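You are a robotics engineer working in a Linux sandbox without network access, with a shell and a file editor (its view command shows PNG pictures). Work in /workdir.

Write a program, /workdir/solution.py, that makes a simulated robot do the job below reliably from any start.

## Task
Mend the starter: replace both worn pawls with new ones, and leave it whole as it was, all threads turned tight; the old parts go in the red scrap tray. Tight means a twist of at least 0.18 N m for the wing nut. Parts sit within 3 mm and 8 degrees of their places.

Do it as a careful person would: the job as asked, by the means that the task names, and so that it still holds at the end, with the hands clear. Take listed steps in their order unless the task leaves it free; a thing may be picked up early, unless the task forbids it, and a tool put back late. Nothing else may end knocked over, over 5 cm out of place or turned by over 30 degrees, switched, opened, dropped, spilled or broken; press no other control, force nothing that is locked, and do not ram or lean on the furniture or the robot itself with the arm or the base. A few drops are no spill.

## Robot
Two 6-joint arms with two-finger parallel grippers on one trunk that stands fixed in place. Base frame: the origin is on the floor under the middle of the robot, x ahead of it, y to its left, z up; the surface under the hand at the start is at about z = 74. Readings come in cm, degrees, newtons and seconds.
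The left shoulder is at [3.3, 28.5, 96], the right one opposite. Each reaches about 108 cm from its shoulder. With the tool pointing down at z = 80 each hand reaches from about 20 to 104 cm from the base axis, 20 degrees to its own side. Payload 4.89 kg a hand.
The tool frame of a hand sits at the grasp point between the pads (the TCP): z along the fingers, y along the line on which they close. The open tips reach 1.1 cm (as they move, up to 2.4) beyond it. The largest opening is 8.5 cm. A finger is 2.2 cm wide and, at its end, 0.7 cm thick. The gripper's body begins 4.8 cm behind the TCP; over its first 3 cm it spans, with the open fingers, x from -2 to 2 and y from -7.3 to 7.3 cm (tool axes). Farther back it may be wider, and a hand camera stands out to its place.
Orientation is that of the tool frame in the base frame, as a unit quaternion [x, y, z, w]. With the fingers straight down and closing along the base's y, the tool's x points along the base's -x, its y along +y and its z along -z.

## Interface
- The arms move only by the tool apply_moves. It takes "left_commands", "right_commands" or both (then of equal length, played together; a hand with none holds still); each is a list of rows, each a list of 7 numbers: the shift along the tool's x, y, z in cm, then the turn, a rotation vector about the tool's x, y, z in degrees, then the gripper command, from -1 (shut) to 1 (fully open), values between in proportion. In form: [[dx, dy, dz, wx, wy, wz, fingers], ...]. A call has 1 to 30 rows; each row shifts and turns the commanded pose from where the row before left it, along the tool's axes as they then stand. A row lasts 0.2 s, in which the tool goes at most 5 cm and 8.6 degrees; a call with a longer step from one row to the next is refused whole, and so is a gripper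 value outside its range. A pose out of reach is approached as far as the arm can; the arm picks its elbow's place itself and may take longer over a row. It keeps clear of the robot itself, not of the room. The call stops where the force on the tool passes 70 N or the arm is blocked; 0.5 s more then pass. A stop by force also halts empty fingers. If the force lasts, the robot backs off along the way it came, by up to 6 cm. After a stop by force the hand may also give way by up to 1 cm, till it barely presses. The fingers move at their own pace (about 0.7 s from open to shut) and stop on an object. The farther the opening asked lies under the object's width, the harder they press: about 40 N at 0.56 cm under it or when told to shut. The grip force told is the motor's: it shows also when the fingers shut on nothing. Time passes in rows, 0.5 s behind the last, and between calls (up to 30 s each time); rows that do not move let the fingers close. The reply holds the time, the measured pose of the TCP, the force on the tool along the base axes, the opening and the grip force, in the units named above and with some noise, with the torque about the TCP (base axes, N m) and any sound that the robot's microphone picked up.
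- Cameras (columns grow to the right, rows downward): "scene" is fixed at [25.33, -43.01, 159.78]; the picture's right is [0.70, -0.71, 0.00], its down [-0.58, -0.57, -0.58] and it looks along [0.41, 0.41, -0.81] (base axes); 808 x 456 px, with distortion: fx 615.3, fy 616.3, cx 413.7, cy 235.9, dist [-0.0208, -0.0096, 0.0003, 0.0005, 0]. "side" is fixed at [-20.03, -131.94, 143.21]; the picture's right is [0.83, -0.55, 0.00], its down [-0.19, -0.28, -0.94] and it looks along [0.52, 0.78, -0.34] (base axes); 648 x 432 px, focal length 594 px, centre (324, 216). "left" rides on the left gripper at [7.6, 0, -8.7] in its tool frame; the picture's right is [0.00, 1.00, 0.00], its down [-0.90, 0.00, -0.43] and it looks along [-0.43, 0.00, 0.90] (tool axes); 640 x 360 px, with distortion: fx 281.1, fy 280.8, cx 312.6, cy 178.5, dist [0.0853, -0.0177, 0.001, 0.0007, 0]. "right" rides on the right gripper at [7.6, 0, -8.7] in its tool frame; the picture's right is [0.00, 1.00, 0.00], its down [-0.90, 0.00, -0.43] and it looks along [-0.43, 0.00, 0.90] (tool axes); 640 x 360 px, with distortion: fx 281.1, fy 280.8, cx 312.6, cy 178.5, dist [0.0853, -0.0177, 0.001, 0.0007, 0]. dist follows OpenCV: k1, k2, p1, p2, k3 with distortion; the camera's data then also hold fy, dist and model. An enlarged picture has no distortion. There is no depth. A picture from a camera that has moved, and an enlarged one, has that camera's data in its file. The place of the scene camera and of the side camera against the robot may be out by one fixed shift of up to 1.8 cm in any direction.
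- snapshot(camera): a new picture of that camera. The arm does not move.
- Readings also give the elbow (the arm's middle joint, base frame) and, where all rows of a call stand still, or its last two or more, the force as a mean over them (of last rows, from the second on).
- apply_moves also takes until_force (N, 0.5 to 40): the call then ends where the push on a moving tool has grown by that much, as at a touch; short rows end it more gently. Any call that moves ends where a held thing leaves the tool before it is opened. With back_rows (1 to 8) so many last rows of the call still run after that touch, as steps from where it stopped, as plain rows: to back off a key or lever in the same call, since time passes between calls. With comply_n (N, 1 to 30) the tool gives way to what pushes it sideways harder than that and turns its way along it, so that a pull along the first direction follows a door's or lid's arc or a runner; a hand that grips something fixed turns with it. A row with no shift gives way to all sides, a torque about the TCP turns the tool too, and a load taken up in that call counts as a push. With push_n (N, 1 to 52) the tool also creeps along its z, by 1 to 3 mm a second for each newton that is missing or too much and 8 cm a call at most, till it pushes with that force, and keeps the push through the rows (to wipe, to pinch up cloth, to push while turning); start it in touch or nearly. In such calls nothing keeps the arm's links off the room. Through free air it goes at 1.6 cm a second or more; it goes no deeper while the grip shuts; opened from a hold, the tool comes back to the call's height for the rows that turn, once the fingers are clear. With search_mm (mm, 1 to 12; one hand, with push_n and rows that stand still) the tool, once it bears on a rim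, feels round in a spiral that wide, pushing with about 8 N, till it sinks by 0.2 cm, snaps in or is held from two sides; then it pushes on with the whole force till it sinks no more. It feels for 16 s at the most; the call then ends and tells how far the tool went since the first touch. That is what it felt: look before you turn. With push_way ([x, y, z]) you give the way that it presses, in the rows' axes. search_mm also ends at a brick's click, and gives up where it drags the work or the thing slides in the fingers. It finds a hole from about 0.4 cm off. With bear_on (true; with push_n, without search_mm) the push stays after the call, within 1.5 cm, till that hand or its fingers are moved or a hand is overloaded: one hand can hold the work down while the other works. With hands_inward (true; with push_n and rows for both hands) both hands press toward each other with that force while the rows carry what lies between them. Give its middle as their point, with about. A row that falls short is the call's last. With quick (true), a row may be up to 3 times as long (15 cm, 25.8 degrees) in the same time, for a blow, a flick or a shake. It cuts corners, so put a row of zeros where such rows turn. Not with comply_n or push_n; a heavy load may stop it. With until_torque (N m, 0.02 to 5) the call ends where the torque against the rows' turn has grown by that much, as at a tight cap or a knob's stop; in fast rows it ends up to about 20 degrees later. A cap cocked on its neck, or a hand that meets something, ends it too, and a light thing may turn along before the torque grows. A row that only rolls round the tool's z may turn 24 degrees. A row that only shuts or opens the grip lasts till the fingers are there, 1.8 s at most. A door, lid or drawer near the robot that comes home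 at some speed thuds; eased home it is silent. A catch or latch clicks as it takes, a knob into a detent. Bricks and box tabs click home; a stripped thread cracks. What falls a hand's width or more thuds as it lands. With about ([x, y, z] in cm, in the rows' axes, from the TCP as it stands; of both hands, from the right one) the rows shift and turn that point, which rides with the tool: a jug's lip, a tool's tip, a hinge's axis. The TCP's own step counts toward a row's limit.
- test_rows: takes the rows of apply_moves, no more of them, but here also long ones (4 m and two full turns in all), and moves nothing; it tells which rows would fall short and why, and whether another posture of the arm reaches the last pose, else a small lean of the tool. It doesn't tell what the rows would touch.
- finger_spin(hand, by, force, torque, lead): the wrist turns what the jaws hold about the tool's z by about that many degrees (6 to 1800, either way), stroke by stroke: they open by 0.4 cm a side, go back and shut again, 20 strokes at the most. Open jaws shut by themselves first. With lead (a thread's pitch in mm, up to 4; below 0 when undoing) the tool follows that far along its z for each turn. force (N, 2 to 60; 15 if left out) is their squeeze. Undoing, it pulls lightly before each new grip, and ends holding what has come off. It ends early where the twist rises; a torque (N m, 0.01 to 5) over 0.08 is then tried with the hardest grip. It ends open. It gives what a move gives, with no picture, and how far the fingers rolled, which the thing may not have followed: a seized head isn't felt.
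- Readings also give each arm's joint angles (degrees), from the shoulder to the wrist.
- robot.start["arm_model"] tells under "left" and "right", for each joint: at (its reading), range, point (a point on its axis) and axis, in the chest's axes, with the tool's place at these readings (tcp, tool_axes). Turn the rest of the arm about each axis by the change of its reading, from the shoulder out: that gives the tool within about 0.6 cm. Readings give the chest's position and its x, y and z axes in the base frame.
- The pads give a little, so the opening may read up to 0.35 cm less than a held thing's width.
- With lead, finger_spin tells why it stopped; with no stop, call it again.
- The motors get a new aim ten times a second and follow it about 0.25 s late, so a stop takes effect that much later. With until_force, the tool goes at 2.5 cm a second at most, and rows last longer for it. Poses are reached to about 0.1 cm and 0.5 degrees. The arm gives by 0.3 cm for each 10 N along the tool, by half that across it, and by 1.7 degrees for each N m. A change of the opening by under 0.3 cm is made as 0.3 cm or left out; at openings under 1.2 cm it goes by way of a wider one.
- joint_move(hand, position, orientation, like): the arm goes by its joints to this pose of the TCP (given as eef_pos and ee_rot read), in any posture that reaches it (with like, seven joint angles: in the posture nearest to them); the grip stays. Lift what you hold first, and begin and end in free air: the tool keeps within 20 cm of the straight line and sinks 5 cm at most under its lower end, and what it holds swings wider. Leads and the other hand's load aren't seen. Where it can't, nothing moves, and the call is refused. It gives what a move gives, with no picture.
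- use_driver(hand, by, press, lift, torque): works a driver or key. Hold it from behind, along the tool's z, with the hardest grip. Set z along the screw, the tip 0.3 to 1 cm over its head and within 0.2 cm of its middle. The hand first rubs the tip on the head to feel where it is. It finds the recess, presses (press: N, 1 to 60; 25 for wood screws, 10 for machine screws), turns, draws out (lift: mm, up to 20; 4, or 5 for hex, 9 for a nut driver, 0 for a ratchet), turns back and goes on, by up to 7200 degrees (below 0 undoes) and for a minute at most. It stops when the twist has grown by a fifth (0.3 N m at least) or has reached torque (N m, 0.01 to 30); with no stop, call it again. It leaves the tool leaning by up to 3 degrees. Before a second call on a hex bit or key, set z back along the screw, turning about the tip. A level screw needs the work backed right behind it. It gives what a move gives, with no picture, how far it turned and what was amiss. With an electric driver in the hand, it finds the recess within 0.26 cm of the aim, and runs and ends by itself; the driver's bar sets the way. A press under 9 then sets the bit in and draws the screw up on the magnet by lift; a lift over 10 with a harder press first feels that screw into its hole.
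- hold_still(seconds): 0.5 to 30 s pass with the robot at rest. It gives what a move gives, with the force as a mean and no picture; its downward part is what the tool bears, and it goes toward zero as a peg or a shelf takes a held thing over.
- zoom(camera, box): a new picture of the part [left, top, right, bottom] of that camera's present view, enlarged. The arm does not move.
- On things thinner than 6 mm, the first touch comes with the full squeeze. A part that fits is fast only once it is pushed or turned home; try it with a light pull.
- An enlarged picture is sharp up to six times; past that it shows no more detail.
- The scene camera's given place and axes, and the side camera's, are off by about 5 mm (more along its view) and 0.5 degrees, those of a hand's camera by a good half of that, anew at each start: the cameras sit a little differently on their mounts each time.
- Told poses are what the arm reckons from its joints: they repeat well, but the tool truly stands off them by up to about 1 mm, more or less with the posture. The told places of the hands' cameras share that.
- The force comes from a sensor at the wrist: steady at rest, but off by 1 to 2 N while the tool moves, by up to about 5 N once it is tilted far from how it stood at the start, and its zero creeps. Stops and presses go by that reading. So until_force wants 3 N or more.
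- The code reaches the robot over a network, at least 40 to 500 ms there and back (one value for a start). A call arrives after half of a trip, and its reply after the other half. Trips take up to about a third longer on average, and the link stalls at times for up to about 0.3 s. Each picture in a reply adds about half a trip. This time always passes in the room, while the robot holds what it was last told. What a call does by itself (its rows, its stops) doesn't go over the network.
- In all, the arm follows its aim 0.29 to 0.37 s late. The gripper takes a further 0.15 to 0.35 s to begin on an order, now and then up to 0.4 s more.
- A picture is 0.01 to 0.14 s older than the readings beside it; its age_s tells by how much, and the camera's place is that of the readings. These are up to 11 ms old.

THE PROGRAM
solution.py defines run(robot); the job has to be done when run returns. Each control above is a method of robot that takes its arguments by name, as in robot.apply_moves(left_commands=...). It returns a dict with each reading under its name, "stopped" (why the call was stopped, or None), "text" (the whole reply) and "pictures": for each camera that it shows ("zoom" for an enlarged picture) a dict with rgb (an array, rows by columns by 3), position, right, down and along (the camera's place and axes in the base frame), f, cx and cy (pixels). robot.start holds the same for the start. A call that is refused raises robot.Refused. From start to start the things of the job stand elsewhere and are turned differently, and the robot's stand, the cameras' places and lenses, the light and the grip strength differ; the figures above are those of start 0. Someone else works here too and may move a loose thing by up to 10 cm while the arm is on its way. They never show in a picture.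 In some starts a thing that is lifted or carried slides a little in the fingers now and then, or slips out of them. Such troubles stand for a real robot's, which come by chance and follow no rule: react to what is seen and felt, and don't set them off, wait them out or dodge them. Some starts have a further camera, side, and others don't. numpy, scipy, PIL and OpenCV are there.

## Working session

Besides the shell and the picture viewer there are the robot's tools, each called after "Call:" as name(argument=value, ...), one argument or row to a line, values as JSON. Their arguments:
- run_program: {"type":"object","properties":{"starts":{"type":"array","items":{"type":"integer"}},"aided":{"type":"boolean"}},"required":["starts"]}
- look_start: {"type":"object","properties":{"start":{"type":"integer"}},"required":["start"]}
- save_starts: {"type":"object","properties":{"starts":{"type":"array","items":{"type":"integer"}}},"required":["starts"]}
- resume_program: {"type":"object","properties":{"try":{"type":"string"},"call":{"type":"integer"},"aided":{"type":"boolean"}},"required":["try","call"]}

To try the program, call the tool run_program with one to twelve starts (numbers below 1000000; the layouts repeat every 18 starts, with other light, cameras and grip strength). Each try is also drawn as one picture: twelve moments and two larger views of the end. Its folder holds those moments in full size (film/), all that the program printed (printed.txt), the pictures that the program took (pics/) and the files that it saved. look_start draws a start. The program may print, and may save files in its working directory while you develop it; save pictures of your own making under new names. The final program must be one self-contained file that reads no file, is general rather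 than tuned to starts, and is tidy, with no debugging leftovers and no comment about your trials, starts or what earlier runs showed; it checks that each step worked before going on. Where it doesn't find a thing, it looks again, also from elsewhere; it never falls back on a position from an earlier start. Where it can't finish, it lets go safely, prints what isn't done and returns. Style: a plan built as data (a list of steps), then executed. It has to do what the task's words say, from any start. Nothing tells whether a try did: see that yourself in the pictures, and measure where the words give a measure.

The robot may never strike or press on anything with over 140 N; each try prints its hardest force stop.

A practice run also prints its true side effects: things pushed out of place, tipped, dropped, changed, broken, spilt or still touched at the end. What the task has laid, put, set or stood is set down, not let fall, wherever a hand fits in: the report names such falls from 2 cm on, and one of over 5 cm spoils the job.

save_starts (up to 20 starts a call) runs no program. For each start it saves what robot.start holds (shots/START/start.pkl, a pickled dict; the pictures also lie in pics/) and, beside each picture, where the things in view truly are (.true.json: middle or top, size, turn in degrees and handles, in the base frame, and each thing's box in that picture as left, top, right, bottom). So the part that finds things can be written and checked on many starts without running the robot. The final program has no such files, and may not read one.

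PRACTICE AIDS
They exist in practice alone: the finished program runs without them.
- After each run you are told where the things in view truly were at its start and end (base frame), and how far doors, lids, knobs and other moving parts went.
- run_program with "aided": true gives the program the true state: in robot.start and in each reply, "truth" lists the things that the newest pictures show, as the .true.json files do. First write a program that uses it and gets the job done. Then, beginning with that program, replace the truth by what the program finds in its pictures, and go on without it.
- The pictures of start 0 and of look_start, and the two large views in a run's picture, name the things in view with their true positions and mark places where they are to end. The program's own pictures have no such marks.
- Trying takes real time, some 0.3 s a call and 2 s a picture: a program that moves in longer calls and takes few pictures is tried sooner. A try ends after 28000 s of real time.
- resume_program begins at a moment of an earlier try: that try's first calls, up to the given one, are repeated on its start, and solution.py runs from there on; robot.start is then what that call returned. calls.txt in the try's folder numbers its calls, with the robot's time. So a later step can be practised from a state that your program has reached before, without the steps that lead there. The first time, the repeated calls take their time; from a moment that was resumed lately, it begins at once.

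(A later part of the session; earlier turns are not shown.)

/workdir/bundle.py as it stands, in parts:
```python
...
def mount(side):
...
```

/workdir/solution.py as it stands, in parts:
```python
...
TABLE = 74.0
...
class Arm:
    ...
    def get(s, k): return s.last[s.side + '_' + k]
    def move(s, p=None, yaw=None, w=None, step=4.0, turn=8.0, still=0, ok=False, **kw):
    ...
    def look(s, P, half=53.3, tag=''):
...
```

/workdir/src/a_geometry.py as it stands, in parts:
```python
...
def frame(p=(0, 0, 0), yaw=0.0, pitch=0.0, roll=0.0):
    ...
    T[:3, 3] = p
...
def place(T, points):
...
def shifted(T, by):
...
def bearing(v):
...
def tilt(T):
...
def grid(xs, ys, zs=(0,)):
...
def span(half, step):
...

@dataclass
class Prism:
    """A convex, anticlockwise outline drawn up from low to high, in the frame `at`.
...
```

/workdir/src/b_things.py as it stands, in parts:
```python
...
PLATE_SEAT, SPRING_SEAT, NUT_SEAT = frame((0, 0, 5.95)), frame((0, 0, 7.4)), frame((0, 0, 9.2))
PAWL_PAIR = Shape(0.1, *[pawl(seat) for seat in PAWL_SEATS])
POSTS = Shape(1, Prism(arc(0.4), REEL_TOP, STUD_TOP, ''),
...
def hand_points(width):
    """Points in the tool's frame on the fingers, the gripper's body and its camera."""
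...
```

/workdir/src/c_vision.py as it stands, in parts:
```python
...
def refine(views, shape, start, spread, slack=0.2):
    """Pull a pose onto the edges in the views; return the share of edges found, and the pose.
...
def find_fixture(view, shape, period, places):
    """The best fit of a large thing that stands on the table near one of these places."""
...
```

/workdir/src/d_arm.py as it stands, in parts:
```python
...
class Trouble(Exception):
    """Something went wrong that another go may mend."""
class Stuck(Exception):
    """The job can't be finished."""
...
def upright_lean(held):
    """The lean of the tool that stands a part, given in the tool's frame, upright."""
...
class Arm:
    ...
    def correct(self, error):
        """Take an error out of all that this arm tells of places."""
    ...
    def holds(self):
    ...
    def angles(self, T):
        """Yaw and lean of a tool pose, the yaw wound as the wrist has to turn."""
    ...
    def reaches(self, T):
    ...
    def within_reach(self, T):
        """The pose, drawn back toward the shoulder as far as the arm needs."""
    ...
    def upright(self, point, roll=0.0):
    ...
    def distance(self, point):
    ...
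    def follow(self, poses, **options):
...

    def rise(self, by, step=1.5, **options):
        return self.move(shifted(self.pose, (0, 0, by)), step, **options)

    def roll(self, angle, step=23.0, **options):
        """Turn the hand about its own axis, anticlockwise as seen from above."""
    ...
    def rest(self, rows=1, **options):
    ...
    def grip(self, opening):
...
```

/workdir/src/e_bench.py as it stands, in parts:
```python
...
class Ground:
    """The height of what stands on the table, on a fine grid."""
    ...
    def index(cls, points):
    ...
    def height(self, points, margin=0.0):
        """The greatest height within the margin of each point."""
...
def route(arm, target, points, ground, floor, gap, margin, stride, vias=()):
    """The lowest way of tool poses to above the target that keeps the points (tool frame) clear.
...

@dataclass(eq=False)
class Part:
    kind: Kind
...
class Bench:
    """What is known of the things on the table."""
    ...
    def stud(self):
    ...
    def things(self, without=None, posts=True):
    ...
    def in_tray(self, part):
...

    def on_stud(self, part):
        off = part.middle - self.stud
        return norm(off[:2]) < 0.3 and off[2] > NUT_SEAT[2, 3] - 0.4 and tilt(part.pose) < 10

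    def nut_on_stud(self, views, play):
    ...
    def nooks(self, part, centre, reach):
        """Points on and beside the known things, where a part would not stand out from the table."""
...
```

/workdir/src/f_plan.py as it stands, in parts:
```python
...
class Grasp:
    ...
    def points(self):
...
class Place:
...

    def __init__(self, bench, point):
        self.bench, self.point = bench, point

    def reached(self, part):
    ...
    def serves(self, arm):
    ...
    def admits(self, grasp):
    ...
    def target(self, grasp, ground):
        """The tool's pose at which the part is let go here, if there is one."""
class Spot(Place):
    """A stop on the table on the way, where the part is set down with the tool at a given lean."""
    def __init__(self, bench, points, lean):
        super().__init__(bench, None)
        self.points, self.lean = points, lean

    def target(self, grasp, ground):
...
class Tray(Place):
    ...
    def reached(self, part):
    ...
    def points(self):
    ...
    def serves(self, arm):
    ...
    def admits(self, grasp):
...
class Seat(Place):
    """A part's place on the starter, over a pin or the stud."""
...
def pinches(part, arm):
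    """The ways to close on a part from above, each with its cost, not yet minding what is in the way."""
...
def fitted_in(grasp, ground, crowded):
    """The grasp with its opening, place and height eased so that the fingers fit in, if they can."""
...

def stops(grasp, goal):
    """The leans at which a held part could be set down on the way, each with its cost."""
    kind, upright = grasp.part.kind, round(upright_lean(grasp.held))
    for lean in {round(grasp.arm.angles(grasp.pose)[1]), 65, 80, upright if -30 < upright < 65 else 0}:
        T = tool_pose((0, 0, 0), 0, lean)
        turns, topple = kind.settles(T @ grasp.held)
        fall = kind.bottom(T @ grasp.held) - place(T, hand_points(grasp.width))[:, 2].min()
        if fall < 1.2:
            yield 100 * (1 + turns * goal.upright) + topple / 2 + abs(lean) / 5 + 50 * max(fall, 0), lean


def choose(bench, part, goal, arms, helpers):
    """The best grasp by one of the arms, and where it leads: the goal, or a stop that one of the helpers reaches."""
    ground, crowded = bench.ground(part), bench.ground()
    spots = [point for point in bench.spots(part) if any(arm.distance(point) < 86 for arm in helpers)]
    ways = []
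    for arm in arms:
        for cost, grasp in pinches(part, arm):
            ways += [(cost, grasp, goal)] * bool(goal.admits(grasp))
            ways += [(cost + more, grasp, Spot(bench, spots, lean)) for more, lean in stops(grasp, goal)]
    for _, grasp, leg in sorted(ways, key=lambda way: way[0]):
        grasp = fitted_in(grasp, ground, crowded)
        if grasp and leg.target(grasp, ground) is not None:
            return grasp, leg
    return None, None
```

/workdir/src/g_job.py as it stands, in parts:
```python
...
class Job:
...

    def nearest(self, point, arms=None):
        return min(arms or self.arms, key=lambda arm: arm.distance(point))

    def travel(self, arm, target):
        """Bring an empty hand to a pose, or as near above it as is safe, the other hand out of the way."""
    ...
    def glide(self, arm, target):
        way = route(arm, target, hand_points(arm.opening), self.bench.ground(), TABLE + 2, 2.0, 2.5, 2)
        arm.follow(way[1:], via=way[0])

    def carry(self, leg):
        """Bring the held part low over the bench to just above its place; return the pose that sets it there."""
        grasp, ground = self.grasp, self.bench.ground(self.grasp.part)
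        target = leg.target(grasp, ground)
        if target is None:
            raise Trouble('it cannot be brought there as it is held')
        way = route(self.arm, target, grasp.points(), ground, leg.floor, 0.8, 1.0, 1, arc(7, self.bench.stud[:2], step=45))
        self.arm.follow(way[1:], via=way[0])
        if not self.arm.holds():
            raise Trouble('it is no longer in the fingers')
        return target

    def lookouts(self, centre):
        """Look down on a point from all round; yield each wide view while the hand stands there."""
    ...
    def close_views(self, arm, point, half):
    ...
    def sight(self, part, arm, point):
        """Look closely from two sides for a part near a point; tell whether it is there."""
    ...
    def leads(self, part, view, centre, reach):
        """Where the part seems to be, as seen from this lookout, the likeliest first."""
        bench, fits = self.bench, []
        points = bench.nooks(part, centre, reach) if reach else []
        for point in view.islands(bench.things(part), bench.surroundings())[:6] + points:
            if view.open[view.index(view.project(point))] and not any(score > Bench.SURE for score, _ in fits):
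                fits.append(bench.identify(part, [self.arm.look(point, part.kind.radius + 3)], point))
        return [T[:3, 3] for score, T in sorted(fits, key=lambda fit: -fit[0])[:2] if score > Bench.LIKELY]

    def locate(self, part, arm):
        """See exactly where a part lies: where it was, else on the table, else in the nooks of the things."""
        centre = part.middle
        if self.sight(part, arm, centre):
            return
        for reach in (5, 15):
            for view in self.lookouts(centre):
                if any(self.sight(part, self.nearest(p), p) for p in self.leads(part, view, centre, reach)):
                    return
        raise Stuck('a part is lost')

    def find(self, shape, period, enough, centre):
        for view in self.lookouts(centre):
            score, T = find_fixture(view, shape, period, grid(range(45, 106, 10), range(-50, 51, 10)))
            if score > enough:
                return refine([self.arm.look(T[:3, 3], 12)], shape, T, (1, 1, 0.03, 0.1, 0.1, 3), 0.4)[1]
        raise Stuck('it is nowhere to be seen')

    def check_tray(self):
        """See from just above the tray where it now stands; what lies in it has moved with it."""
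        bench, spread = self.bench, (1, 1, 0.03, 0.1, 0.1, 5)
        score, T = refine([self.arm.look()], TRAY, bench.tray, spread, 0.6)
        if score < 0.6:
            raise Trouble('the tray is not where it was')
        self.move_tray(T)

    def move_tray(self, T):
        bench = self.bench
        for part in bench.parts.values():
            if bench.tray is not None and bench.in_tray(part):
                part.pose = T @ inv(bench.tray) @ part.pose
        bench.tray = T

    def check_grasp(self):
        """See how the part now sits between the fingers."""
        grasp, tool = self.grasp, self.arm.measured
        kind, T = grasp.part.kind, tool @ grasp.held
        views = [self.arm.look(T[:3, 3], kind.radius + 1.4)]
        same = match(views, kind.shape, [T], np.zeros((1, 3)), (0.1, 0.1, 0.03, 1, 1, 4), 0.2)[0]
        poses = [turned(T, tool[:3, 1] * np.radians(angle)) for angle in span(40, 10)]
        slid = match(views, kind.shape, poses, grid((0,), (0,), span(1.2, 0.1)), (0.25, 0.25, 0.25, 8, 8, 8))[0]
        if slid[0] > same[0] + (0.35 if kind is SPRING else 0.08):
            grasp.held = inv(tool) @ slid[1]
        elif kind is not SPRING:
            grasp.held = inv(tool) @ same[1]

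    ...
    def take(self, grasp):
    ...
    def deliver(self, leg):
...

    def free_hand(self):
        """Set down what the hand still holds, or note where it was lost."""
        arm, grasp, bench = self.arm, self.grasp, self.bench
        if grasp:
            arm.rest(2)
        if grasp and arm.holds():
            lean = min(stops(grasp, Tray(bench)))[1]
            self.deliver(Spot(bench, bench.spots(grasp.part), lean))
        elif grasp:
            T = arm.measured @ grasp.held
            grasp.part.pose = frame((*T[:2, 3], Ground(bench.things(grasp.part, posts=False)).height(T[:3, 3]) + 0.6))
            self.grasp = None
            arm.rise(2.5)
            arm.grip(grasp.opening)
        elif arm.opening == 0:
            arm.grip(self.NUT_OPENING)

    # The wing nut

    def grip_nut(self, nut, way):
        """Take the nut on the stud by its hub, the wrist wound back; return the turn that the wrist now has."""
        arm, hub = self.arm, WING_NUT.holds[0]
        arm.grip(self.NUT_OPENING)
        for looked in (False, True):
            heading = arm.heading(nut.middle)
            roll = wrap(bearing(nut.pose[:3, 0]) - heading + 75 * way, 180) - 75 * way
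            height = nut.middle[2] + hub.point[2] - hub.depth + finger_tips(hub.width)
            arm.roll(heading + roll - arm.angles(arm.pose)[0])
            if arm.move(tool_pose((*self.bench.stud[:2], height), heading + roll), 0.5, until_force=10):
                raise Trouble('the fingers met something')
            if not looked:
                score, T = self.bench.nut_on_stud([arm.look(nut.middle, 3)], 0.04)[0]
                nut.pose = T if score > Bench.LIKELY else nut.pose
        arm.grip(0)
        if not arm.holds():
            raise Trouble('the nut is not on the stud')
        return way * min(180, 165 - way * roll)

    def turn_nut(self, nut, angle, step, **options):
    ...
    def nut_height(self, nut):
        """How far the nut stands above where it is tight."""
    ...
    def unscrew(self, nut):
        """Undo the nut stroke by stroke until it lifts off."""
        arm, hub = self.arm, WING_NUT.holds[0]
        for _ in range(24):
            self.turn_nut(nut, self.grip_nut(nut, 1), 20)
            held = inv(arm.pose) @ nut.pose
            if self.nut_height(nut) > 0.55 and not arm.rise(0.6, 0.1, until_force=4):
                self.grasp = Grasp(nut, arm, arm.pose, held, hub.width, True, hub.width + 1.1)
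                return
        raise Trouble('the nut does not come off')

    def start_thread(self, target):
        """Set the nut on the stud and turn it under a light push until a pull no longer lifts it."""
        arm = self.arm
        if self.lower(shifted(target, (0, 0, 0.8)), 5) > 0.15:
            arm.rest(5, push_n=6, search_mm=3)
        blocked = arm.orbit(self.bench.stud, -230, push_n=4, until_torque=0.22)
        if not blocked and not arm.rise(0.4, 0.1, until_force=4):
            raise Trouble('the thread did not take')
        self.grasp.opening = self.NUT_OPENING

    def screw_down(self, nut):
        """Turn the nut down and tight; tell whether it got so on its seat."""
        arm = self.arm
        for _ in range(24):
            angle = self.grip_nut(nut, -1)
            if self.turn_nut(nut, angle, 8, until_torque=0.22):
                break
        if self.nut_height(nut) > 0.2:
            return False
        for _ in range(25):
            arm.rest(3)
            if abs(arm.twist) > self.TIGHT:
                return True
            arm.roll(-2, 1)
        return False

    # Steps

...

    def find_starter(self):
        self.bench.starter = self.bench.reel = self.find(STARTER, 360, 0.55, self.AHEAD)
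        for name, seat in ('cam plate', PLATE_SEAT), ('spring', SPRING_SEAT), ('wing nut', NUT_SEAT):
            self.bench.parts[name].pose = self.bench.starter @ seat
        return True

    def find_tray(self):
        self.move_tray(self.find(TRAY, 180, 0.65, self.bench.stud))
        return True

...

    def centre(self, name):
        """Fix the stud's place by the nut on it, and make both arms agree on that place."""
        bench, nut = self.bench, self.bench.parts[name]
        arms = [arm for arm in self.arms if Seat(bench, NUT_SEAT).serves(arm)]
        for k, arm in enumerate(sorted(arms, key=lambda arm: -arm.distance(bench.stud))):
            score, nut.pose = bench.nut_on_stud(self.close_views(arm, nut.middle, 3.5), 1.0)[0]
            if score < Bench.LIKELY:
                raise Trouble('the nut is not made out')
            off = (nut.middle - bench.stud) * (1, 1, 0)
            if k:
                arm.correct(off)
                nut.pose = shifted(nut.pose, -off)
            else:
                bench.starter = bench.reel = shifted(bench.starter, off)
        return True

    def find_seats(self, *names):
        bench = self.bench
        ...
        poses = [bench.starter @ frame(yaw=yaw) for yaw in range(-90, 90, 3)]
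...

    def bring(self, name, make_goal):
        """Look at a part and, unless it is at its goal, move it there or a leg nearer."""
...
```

```bash
cd /workdir; cat > ed.py <<'E'
def sub(f,a,b):
    f='/workdir/src/'+[g for g in __import__('os').listdir('/workdir/src') if g.startswith(f+'_')][0]
    s=open(f).read(); assert s.count(a)==1,(f,a,s.count(a)); open(f,'w').write(s.replace(a,b))
def between(f,a,b,new):
    "replace from the start of a up to (not including) b"
    f='/workdir/src/'+[g for g in __import__('os').listdir('/workdir/src') if g.startswith(f+'_')][0]
    s=open(f).read(); assert s.count(a)==1,(f,a,s.count(a)); i=s.index(a); j=s.index(b,i+1) if b else len(s)
    open(f,'w').write(s[:i]+new+s[j:])
E
python - <<'E'
from ed import *
sub('d',"""    def rise(self, by""","""    def go(self, way):
        \"\"\"Rise to the first of these poses, and only then follow the others.\"\"\"
        if way[0][2, 3] > self.pose[2, 3] + 0.1:
            self.move(way[0], 1.0)
        self.follow(way[1:])

    def rise(self, by""")
sub('g',"""        way = route(arm, target, hand_points(arm.opening), self.bench.ground(), TABLE + 2, 2.0, 2.5, 2)
        arm.follow(way[1:], via=way[0])
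""","""        arm.go(route(arm, target, hand_points(arm.opening), self.bench.ground(), TABLE + 2, 2.0, 2.5, 2))
""")
sub('g',"""        way = route(self.arm, target, grasp.points(), ground, leg.floor, 0.8, 1.0, 1, arc(7, self.bench.stud[:2], step=45))
        self.arm.follow(way[1:], via=way[0])
""","""        round_stud = arc(7, self.bench.stud[:2], step=45)
        self.arm.go(route(self.arm, target, grasp.points(), ground, leg.floor, 0.8, 1.0, 1, round_stud))
""")
between('g',"    def locate(self","    def find(self",'''    def hunt(self, part, centre, reaches):
        """Seek a part on the open table, and in the nooks within each of these distances of a point."""
        for reach in reaches:
            for view in self.lookouts(centre):
                if any(self.sight(part, self.nearest(p), p) for p in self.leads(part, view, centre, reach)):
                    return
        raise Stuck('a part is nowhere to be seen')

''')
sub('g',"        points = bench.nooks(part, centre, reach) if reach else []\n","")
sub('g',"[:6] + points:","[:6] + bench.nooks(part, centre, reach):")
sub('g',"def nearest(self, point, arms=None):\n        return min(arms or self.arms,","def nearest(self, point):\n        return min(self.arms,")
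between('g',"    def check_tray(self","    def check_grasp",'''    def check_tray(self):
        """See from above the tray where it now stands, from higher up if it is not where it was."""
        arm, bench = self.arm, self.bench
        score, T = refine([arm.look()], TRAY, bench.tray, (1, 1, 0.03, 0.1, 0.1, 5), 0.6)
        if score < 0.6:
            arm.move(arm.within_reach(arm.upright(bench.tray[:3, 3] + (-5, 0, 26))), 1.5)
            score, T = find_fixture(arm.look(), TRAY, 180, grid(span(10, 5), span(10, 5)) + bench.tray[:3, 3])
        if score < 0.6:
            raise Trouble('the tray is not where it was')
        bench.move_tray(T)

''')
sub('g',"self.move_tray(self.find(","self.bench.move_tray(self.find(")
sub('e',"""    def on_stud(self, part):""",'''    def move_tray(self, T):
        """Note where the tray stands; what lies in it has moved with it."""
        for part in self.parts.values():
            if self.tray is not None and self.in_tray(part):
                part.pose = T @ inv(self.tray) @ part.pose
        self.tray = T

    def move_starter(self, T):
        """Note where the starter stands, still whole."""
        self.starter = self.reel = T
        for part in self.parts.values():
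            if part.kind in STACK:
                part.pose = T @ STACK[part.kind]

    def on_stud(self, part):''')
sub('b',"@dataclass\nclass Kind:","@dataclass(eq=False)\nclass Kind:")
sub('b',"PAWL_PAIR = ","STACK = {CAM_PLATE: PLATE_SEAT, SPRING: SPRING_SEAT, WING_NUT: NUT_SEAT}\nPAWL_PAIR = ")
between('g',"    def free_hand(self","    # The wing nut",'''    def set_down(self):
        lean = min(stops(self.grasp, False), default=(0, 0))[1]
        self.deliver(Spot(self.bench, self.bench.spots(self.grasp.part), lean))

    def free_hand(self):
        """Set down what the hand still holds, or note where it was lost."""
        arm, grasp = self.arm, self.grasp
        if grasp:
            arm.rest(2)
        if grasp and arm.holds():
            self.set_down()
        elif grasp:
            point = place(arm.measured, grasp.held[:3, 3])
            point[2] = Ground(self.bench.things(grasp.part, posts=False)).height(point) + 0.6
            grasp.part.pose, self.grasp = frame(point), None
            arm.rise(2.5)
            arm.grip(grasp.opening)
        elif arm.opening == 0:
            arm.grip(self.NUT_OPENING)

''')
sub('g',"return way * min(180, 165 - way * roll)","return min(180, 165 - roll) if way > 0 else -min(180, 115 + roll)")
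sub('g',"""hub.width + 1.1)
                return
""","""hub.width + 1.1)
                return self.set_down()
""")
sub('g','"""Undo the nut stroke by stroke until it lifts off."""','"""Undo the nut stroke by stroke until it lifts off, and lay it on the table."""')
sub('g',"(0, 0, 0.8)), 5) > 0.15:","(0, 0, 0.8)), 5) > 0.2:")
between('g',"    def screw_down(self","    # Steps",'''    def screw_down(self, nut):
        """Turn the nut until it resists; tell whether that is down on its seat."""
        for _ in range(24):
            if self.turn_nut(nut, self.grip_nut(nut, -1), 8, until_torque=0.22):
                return self.nut_height(nut) < 0.2
        return False

    def nip_up(self):
        """Turn on by small steps until the twist that is felt at rest says tight."""
        for _ in range(24):
            self.arm.rest(3)
            if abs(self.arm.twist) > self.TIGHT:
                return True
            self.arm.roll(-2, 1)
        return False

''')
between('g',"    def find_starter(self","    def find_tray",'''    def find_starter(self):
        self.bench.move_starter(self.find(STARTER, 360, 0.55, self.AHEAD))
        return True

''')
between('g',"    def centre(self","    def find_seats",'''    def find_stud(self):
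        """Fix the stud's place by the nut on it, and make both arms agree on that place."""
        bench = self.bench
        arms = [arm for arm in self.arms if Seat(bench, NUT_SEAT).serves(arm)]
        for k, arm in enumerate(sorted(arms, key=lambda arm: -arm.distance(bench.stud))):
            score, T = bench.nut_on_stud(self.close_views(arm, bench.stud + NUT_SEAT[:3, 3], 3.5), 1.0)[0]
            if score < Bench.LIKELY:
                return False
            off = (T[:3, 3] - bench.stud) * (1, 1, 0)
            arm.correct(off) if k else bench.move_starter(shifted(bench.starter, off))
        return bool(arms)

''')
between('g',"    def bring(self",None,'''    def bring(self, name, sort, *where):
        """Look at a part and, unless it is at its goal, move it there or a leg nearer."""
        bench, part, goal = self.bench, self.bench.parts[name], sort(self.bench, *where)
        helpers = [arm for arm in self.arms if goal.serves(arm)]

        def effort(arm):
            far = arm.distance(part.middle)
            direct = arm in helpers and far < 89
            return (max(far, arm.distance(goal.point)) if direct else 100 + far) - 4 * (arm is self.arm)

        for arm in sorted(self.arms, key=effort):
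            if not self.sight(part, arm, part.middle):
                self.hunt(part, part.middle, (5, 15))
            if goal.reached(part):
                return True
            if part.kind is WING_NUT and bench.on_stud(part):
                self.unscrew(part)
                return False
            grasp, leg = choose(bench, part, goal, arm, helpers)
            if grasp:
                self.take(grasp)
                self.deliver(leg)
                return False
        raise Trouble('the fingers find no room to take it')

    def fasten(self, name):
        """Get the nut onto the stud and turn it tight; take it off again if it binds on the way."""
        nut = self.bench.parts[name]
        if not self.bring(name, Seat, NUT_SEAT):
            return False
        if not self.screw_down(nut):
            self.unscrew(nut)
            return False
        tight = self.nip_up()
        self.arm.grip(self.NUT_OPENING)
        seen = self.sight(nut, self.arm, nut.middle)
        return tight and seen and self.bench.on_stud(nut) and self.nut_height(nut) < 0.2

    def withdraw(self):
        for arm in self.arms:
            self.travel(arm, arm.standby)
        return True
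''')
sub('f',"""    def __init__(self, bench, point):
        self.bench, self.point = bench, point
""","""    def __init__(self, bench, point=None):
        self.bench, self.point = bench, bench.stud if point is None else point
""")
sub('f',"super().__init__(bench, None)","super().__init__(bench)")
sub('f',"def stops(grasp, goal):","def stops(grasp, righting):")
sub('f',"turns * goal.upright","turns * righting")
between('f',"def choose(",None,'''def choose(bench, part, goal, arm, helpers):
    """The arm's best grasp and where it leads: to the goal, or to a stop that one of the helpers reaches."""
    ground, crowded = bench.ground(part), bench.ground()
    spots = [point for point in bench.spots(part) if any(helper.distance(point) < 86 for helper in helpers)]
    ways = []
    for cost, grasp in pinches(part, arm):
        ways += [(cost, grasp, goal)] if goal.admits(grasp) else []
        ways += [(cost + more, grasp, Spot(bench, spots, lean)) for more, lean in stops(grasp, goal.upright)]
    for _, grasp, leg in sorted(ways, key=lambda way: way[0]):
        grasp = fitted_in(grasp, ground, crowded)
        if grasp and leg.target(grasp, ground) is not None:
            return grasp, leg
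    return None, None
''')
E
cat > src/h_run.py <<'E'


# ---------------------------------------------------------------- the plan

PARTS = {'nut': WING_NUT, 'spring': SPRING, 'plate': CAM_PLATE,
         'worn 1': WORN_PAWL, 'worn 2': WORN_PAWL, 'new 1': NEW_PAWL, 'new 2': NEW_PAWL}

PLAN = [
    ('check the right camera', Job.calibrate, 'right'),
    ('check the left camera', Job.calibrate, 'left'),
    ('find the starter', Job.find_starter),
    ('find the scrap tray', Job.find_tray),
    ('find the new pawls', Job.survey, 'new 1', 'new 2'),
    ('find the stud', Job.find_stud),
    ('take off the wing nut', Job.bring, 'nut', Place),
    ('take off the spring', Job.bring, 'spring', Place),
    ('take off the cam plate', Job.bring, 'plate', Place),
    ('find the worn pawls', Job.find_seats, 'worn 1', 'worn 2'),
    ('scrap the first worn pawl', Job.bring, 'worn 1', Tray),
    ('scrap the second worn pawl', Job.bring, 'worn 2', Tray),
    ('fit the first new pawl', Job.bring, 'new 1', Seat, PAWL_SEATS[0]),
    ('fit the second new pawl', Job.bring, 'new 2', Seat, PAWL_SEATS[1]),
    ('see that the first still sits', Job.bring, 'new 1', Seat, PAWL_SEATS[0]),
    ('put on the cam plate', Job.bring, 'plate', Seat, PLATE_SEAT),
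    ('put on the spring', Job.bring, 'spring', Seat, SPRING_SEAT),
    ('screw the wing nut on tight', Job.fasten, 'nut'),
    ('draw the hands back', Job.withdraw),
]
GOES = 12


def attempt(job, aim, step, *arguments):
    """Go at one step until it is seen to be done; tell whether it is."""
    for _ in range(GOES):
        try:
            job.free_hand()
            if step(job, *arguments):
                return True
        except Trouble as trouble:
            print(f'{aim}: {trouble}')
        except Stuck as reason:
            print(f'{aim}: {reason}')
            break
    return False


def run(robot):
    job = Job(robot, PARTS)
    for k, step in enumerate(PLAN):
        if not attempt(job, *step):
            attempt(job, *PLAN[-1])
            print('Not done:', '; '.join(aim for aim, *_ in PLAN[k:-1]))
            return
    print('Done: new pawls fitted, worn pawls in the tray, wing nut tight.')
E
cat > src/z_dev.py <<'E'


# ---- dev tail
import pickle, time, traceback, copy
DEV = dict(log=None, robot=None, truth=[], t=0, n=0, job=None)
def L(*a):
    with np.printoptions(precision=2, suppress=True, linewidth=200):
        print(f"[{DEV['n']:3d} {DEV['t']:5.0f}]", *a, file=DEV['log'], flush=True)
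def P(T):
    return 'None' if T is None else f'{T[:3, 3].round(2)} yaw {bearing(T[:3, 0]):.0f} tilt {tilt(T):.0f}'
TRUE = {id(WING_NUT): 'wing nut', id(SPRING): 'brake spring', id(CAM_PLATE): 'cam plate', id(NEW_PAWL): 'new pawl', id(WORN_PAWL): 'worn pawl'}
def truth(kind, p):
    c = [t for t in DEV['truth'] if t['name'] == TRUE[id(kind)] and 'centre' in t]
    if not c: return ''
    t = min(c, key=lambda t: norm(np.array(t['centre']) - p))
    return f"| true {t['centre']} yaw {t['yaw'] + 90 * ('pawl' in t['name'])} tilt {t.get('tilt')} err {(p - t['centre']).round(2)}"
class Rec:
    def __init__(s, robot):
        s.r, s.Refused, s.start, s.calls = robot, robot.Refused, robot.start, []
    def __getattr__(s, name):
        def call(**kw):
            try: rep = getattr(s.r, name)(**kw)
            except s.Refused as e:
                s.calls.append((name, kw, str(e))); L('REFUSED', e); raise
            DEV['n'] += 1; DEV['t'] = rep.get('time_s', DEV['t'])
            if rep.get('pictures'): DEV['truth'] = rep.get('truth') or []
            keep = dict(rep); keep['pictures'] = {k: {a: b for a, b in v.items() if a != 'rgb'} for k, v in rep.get('pictures', {}).items()}
            s.calls.append((name, kw, keep))
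            if name == 'apply_moves':
                side = 'left' if 'left_commands' in kw else 'right'; rows = kw[side + '_commands']
                opts = {k: v for k, v in kw.items() if 'commands' not in k}
                extra = [l[:150] for l in rep['text'].split('\n') if l and not l.startswith(('left', 'right', 'chest', 'time'))]
                L('    .', side[0], len(rows), opts or '', rep[side + '_eef_pos'], 'q7', rep[side + '_joint angles'][-1], 'w', rep[side + '_width'], 'F', rep[side + '_contact_force'], 'Mz', rep[side + '_moment'][2], extra or '')
            return rep
        return call
def spy(owner, name, after=None, before=None):
    f = owner[name] if isinstance(owner, dict) else getattr(owner, name)
    def g(*a, **k):
        if before: before(*a, **k)
        r = f(*a, **k)
        if after: after(r, *a, **k)
        return r
    owner.__setitem__(name, g) if isinstance(owner, dict) else setattr(owner, name, g)
G = globals()
spy(G, 'attempt', before=lambda job, aim, *a: (DEV.update(job=job), L('=====', aim)))
spy(Arm, 'calibrate', lambda r, arm: L('calibrated', arm.side, r, arm.mount[:3, 3]))
spy(Arm, 'correct', lambda r, arm, e: L('bias', arm.side, e))
spy(G, 'find_fixture', lambda r, *a: L('fixture', round(r[0], 2), P(r[1])))
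spy(Bench, 'move_tray', lambda r, b, T: L('tray', P(T)))
spy(Bench, 'move_starter', lambda r, b, T: L('starter', P(T)))
spy(Bench, 'identify', lambda r, b, part, views, p: L('identify', TRUE[id(part.kind)], len(views), 'at', p.round(1), round(r[0], 2), P(r[1]), truth(part.kind, p if r[1] is None else r[1][:3, 3])))
spy(Bench, 'nut_on_stud', lambda r, b, views, play: L('  nut', round(r[0][0], 2), P(r[0][1]), truth(WING_NUT, r[0][1][:3, 3])))
spy(Job, 'hunt', before=lambda job, part, c, r: L('HUNT', TRUE[id(part.kind)], c))
spy(Job, 'find_seats', lambda r, job, *a: L('reel', r, P(job.bench.reel)))
spy(Job, 'check_grasp', lambda r, job: L('held', P(job.grasp.held), 'lean', round(upright_lean(job.grasp.held)), truth(job.grasp.part.kind, (job.arm.measured @ job.grasp.held)[:3, 3])), lambda job: L('held was', P(job.grasp.held)))
spy(Job, 'lower', lambda r, job, T, f: L('lowered', round(r, 2)))
spy(G, 'choose', lambda r, b, part, goal, arm, h: L('CHOOSE', arm.side, *([type(r[1]).__name__, getattr(r[1], 'lean', ''), 'w', r[0].width, round(r[0].opening, 2), 'tool', r[0].pose[:3, 3], np.array(arm.angles(r[0].pose)), 'held', r[0].held[:3, 3], r[0].exact] if r[0] else ['NONE'])))
spy(Trouble, '__init__', before=lambda s, *a: L('TROUBLE', *a))
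spy(Stuck, '__init__', before=lambda s, *a: L('STUCK', *a))
_run = run
def run(robot):
    DEV['log'] = DEV['log'] or open('log.txt', 'w'); rec = DEV['robot'] = Rec(robot); t0 = time.process_time()
    try: _run(rec)
    except Exception:
        L(traceback.format_exc()); print(traceback.format_exc()[-900:])
    finally:
        if not DEV.get('replay'):
            start = dict(robot.start); pickle.dump((start, rec.calls), open('calls.pkl', 'wb'))
        print('calls', DEV['n'], 'time', DEV['t'], 'cpu', round(time.process_time() - t0))
E
cat > build.sh <<'E'
#!/bin/bash
# build.sh [dev files...]
cd /workdir; cat src/[a-y]_*.py "$@" > solution.py; python -m pyflakes solution.py 2>/dev/null; python -c "import solution"; wc -l solution.py
E
chmod +x build.sh; ./build.sh src/z_dev.py
```

```text
1525 solution.py
```

Call:
run_program(
  starts=[0],
  aided=true,
)

```text
start 0: the program ran to its end; ended at 849 s after 497 calls; force stops 0; side effects: none; picture: runs/012_start0/film.png
truly, at the start (base frame, cm): new pawl middle [50.2, -25.5, 74.5], turned 15.0 degrees; new pawl middle [79.0, -20.4, 74.5], turned -110.0 degrees; cam plate middle [65.5, -5.0, 80.0], turned -90.0 degrees; brake spring middle [65.5, -5.0, 81.4], turned -90.0 degrees; wing nut middle [65.5, -5.0, 83.2], turned -90.0 degrees; worn pawl middle [66.5, -7.5, 78.8], turned -90.0 degrees; worn pawl middle [64.5, -2.5, 78.8], turned 90.0 degrees; red scrap tray top [64.7, 18.6, 74.4], turned -88.0 degrees; scrap tray middle [64.7, 18.6, 75.5], turned -88.0 degrees; leaflet middle [95.4, -2.8, 87.3], turned -84.0 degrees
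truly, at the end (base frame, cm): new pawl middle [66.5, -7.5, 78.8], turned -90.0 degrees; new pawl middle [64.5, -2.5, 78.8], turned 90.0 degrees; cam plate middle [65.5, -5.0, 80.0], turned -17.0 degrees; brake spring middle [65.5, -5.0, 81.4], turned -21.0 degrees; wing nut middle [65.5, -5.0, 83.2], turned 119.0 degrees; worn pawl middle [64.7, 18.6, 74.9], turned -10.0 degrees; worn pawl middle [64.6, 23.0, 74.9], turned -96.0 degrees; red scrap tray top [64.7, 18.6, 74.4], turned -88.0 degrees; scrap tray middle [64.7, 18.6, 75.5], turned -88.0 degrees
Done: new pawls fitted, worn pawls in the tray, wing nut tight.
calls 497 time 849.3 cpu 37
```

```bash
cd /workdir; grep -v '^\[.*\]     \.' runs/012_start0/log.txt | cut -c1-200 | grep -v '  nut' | head -120
```

```text
[  0     0] ===== check the right camera
[  3     2] calibrated right True [ 7.58 -0.15 -8.62]
[  3     2] ===== check the left camera
[  6     3] calibrated left True [ 7.93 -0.15 -9.01]
[  6     3] ===== find the starter
[  9     9] fixture 0.88 [65.46 -4.97 74.  ] yaw -0 tilt 0
[ 10     9] starter [65.43 -4.91 74.  ] yaw -0 tilt 0
[ 10     9] ===== find the scrap tray
[ 13    25] fixture 0.79 [64.56 18.55 74.  ] yaw 92 tilt 0
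[ 14    25] tray [64.55 18.59 74.  ] yaw 92 tilt 0
[ 14    25] ===== find the new pawls
[ 19    31] identify new pawl 1 at [ 50.5 -25.2  74.6] 0.94 [ 50.38 -25.27  74.55] yaw 105 tilt 0 | true [50.2, -25.5, 74.5] yaw 105.0 tilt 0 err [0.18 0.23 0.05]
[ 20    31] identify new pawl 1 at [ 78.6 -20.2  74.6] 0.99 [ 79.13 -20.04  74.55] yaw -20 tilt 0 | true [79.0, -20.4, 74.5] yaw -20.0 tilt 0 err [0.13 0.36 0.05]
[ 31    52] ===== find the stud
[ 35    61] starter [65.52 -4.97 74.  ] yaw -0 tilt 0
[ 40    75] bias right [-0.08 -0.02  0.  ]
[ 40    75] ===== take off the wing nut
[ 44    79] identify wing nut 2 at [65.5 -5.  83.2] 0.91 [65.49 -4.98 83.25] yaw 90 tilt 0 | true [65.5, -5.0, 83.2] yaw -90.0 tilt 0 err [-0.01  0.02  0.05]
[156   248] lowered 0.04
[162   255] identify wing nut 2 at [49.5 -4.6 75. ] 0.88 [49.5  -4.58 74.99] yaw 57 tilt 0 | true [49.5, -4.6, 75.0] yaw 57.0 tilt 0 err [-0.    0.02 -0.01]
[162   255] ===== take off the spring
[166   261] identify brake spring 2 at [65.5 -5.  81.4] 0.79 [65.52 -4.97 81.41] yaw 1 tilt 0 | true [65.5, -5.0, 81.4] yaw -90.0 tilt 0 err [0.02 0.03 0.01]
[166   261] CHOOSE right Spot 0 w 1.5 2.6 tool [65.52 -4.97 83.33] [16.3 -0. ] held [ 0.   -0.    1.91] True
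[174   279] lowered -0.01
[180   286] identify brake spring 2 at [ 49.5 -11.9  74.8] 0.98 [ 49.48 -11.94  74.81] yaw 1 tilt 0 | true [49.5, -12.0, 74.8] yaw -56.0 tilt 0 err [-0.02  0.06  0.01]
[180   286] ===== take off the cam plate
[184   292] identify cam plate 2 at [65.5 -5.  80. ] 0.85 [65.52 -4.97 79.94] yaw -0 tilt 0 | true [65.5, -5.0, 80.0] yaw -90.0 tilt 0 err [ 0.02  0.03 -0.06]
[184   292] CHOOSE right Spot 0 w 2.2 3.3 tool [65.52 -4.97 82.17] [14.65 -0.  ] held [0.   0.   2.23] True
[193   312] lowered -0.09
[199   319] identify cam plate 2 at [ 66.1 -22.5  74.6] 0.85 [ 66.06 -22.52  74.63] yaw -0 tilt 0 | true [66.0, -22.6, 74.7] yaw -69.0 tilt 0 err [ 0.06  0.08 -0.07]
[199   319] ===== find the worn pawls
[203   325] ===== scrap the first worn pawl
[208   339] identify worn pawl 2 at [66.6 -7.5 78.8] 0.84 [66.53 -7.49 78.73] yaw -0 tilt 0 | true [66.5, -7.5, 78.8] yaw 0.0 tilt 0 err [ 0.03  0.01 -0.07]
[208   339] CHOOSE left Tray  w 3.35 4.45 tool [66.53 -7.49 80.86] [-90.23  -0.  ] held [-0.    0.    2.13] True
[217   357] tray [64.73 18.57 73.99] yaw 92 tilt 0
[219   364] lowered -0.04
[225   372] identify worn pawl 2 at [64.7 18.6 74.9] 0.97 [64.68 18.57 74.95] yaw 80 tilt 0 | true [64.7, 18.6, 74.9] yaw 80.0 tilt 0 err [-0.02 -0.03  0.05]
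[225   372] ===== scrap the second worn pawl
[229   379] identify worn pawl 2 at [64.5 -2.5 78.8] 0.89 [64.5  -2.5  78.75] yaw 180 tilt 0 | true [64.5, -2.5, 78.8] yaw 180.0 tilt 0 err [-0.    0.   -0.05]
[229   379] CHOOSE left Tray  w 3.35 4.45 tool [64.5  -2.5  80.87] [-90.2  -0. ] held [-0.    0.    2.13] True
[237   395] tray [64.75 18.54 73.98] yaw 92 tilt 0
[239   402] lowered -0.01
[245   411] identify worn pawl 2 at [64.7 23.  74.9] 0.98 [64.64 23.01 74.94] yaw -6 tilt 0 | true [64.6, 23.0, 74.9] yaw -6.0 tilt 0 err [0.04 0.01 0.04]
[245   411] ===== fit the first new pawl
[250   420] identify new pawl 2 at [ 50.4 -25.3  74.5] 1.0 [ 50.3  -25.39  74.55] yaw 105 tilt 0 | true [50.2, -25.5, 74.5] yaw 105.0 tilt 0 err [0.1  0.11 0.05]
[250   420] CHOOSE right Seat  w 3.35 4.45 tool [ 50.3  -25.39  76.67] [15.07 -0.  ] held [-0.   -0.    2.13] True
[258   437] held was [-0.   -0.    2.13] yaw 90 tilt 180
[259   437] held [ 0.04 -0.01  2.13] yaw 91 tilt 180 lean 0 | true [66.4, -7.4, 80.5] yaw 0.0 tilt 0 err [-0.    0.08 -0.  ]
[262   443] lowered 0.03
[268   452] identify new pawl 2 at [66.5 -7.5 78.8] 0.97 [66.51 -7.5  78.74] yaw -0 tilt 0 | true [66.5, -7.5, 78.8] yaw 0.0 tilt 0 err [ 0.01  0.   -0.06]
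[268   452] ===== fit the second new pawl
[272   459] identify new pawl 2 at [ 79.1 -20.   74.6] 0.99 [ 79.   -20.33  74.57] yaw -21 tilt 0 | true [79.0, -20.4, 74.5] yaw -20.0 tilt 0 err [0.   0.07 0.07]
[272   459] CHOOSE right Seat  w 3.35 4.45 tool [ 79.   -20.33  76.69] [69.48 -0.  ] held [0.   0.   2.13] True
[279   476] held was [0.   0.   2.13] yaw -90 tilt 180
[280   476] held [0.13 0.   2.13] yaw -90 tilt 180 lean 0 | true [64.4, -2.4, 80.8] yaw 180.0 tilt 1 err [-0.02  0.03 -0.02]
[284   488] lowered -0.03
[290   497] identify new pawl 2 at [64.5 -2.5 78.7] 0.95 [64.53 -2.47 78.75] yaw 180 tilt 0 | true [64.5, -2.5, 78.8] yaw 180.0 tilt 0 err [ 0.03  0.03 -0.05]
[290   497] ===== see that the first still sits
[294   503] identify new pawl 2 at [66.5 -7.5 78.7] 0.97 [66.51 -7.51 78.76] yaw -0 tilt 0 | true [66.5, -7.5, 78.8] yaw 0.0 tilt 0 err [ 0.01 -0.01 -0.04]
[294   503] ===== put on the cam plate
[298   509] identify cam plate 2 at [ 66.1 -22.5  74.6] 0.86 [ 66.04 -22.55  74.62] yaw -1 tilt 0 | true [66.0, -22.6, 74.7] yaw -69.0 tilt 0 err [ 0.04  0.05 -0.08]
[298   509] CHOOSE right Seat  w 2.2 3.3 tool [ 66.04 -22.55  76.86] [-0.85 -0.  ] held [ 0.   -0.    2.23] True
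[306   524] held was [ 0.   -0.    2.23] yaw -180 tilt 180
[307   524] held [-0.06 -0.01  2.23] yaw 180 tilt 179 lean -1 | true [65.6, -5.0, 84.7] yaw -17.0 tilt 1 err [-0.    0.03 -0.06]
[310   533] lowered -0.06
[316   541] identify cam plate 2 at [65.6 -4.9 79.9] 0.85 [65.57 -4.96 79.94] yaw -1 tilt 0 | true [65.5, -5.0, 80.0] yaw -17.0 tilt 0 err [ 0.07  0.04 -0.06]
[316   541] ===== put on the spring
[320   547] identify brake spring 2 at [ 49.5 -11.9  74.8] 0.97 [ 49.48 -11.93  74.8 ] yaw -1 tilt 0 | true [49.5, -12.0, 74.8] yaw -56.0 tilt 0 err [-0.02  0.07 -0.  ]
[320   547] CHOOSE right Seat  w 1.5 2.6 tool [ 49.48 -11.93  76.71] [14.28 -0.  ] held [-0.    0.    1.91] True
[328   562] held was [-0.    0.    1.91] yaw -165 tilt 180
[329   562] held [-0.    0.    1.91] yaw -165 tilt 180 lean 0 | true [65.5, -5.0, 84.9] yaw -20.0 tilt 1 err [ 0.04  0.06 -0.04]
[331   570] lowered 0.01
[337   578] identify brake spring 2 at [65.5 -5.  81.4] 0.82 [65.5  -4.98 81.4 ] yaw -0 tilt 0 | true [65.5, -5.0, 81.4] yaw -20.0 tilt 0 err [-0.    0.02  0.  ]
[337   578] ===== screw the wing nut on tight
[341   584] identify wing nut 2 at [49.5 -4.6 75. ] 0.89 [49.53 -4.57 75.01] yaw 57 tilt 0 | true [49.5, -4.6, 75.0] yaw 57.0 tilt 0 err [0.03 0.03 0.01]
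[341   584] CHOOSE right Seat  w 1.5 2.6 tool [49.53 -4.57 76.67] [57.41 -0.  ] held [-0.   -0.    1.66] True
[348   596] held was [-0.   -0.    1.66] yaw 180 tilt 180
[349   596] held [-0.01 -0.    1.68] yaw -180 tilt 180 lean 0 | true [65.5, -4.9, 84.9] yaw 140.0 tilt 1 err [ 0.03 -0.03  0.03]
[351   600] lowered 0.08
[359   617] identify wing nut 2 at [65.5 -4.9 84. ] 0.91 [65.5  -4.95 83.94] yaw 91 tilt 0 | true [65.5, -5.0, 83.9] yaw -89.0 tilt 0 err [-0.    0.05  0.04]
[495   843] identify wing nut 2 at [65.5 -5.  83.2] 0.9 [65.5  -4.97 83.23] yaw 119 tilt 0 | true [65.5, -5.0, 83.2] yaw 119.0 tilt 0 err [-0.    0.03  0.03]
[495   843] ===== draw the hands back
```

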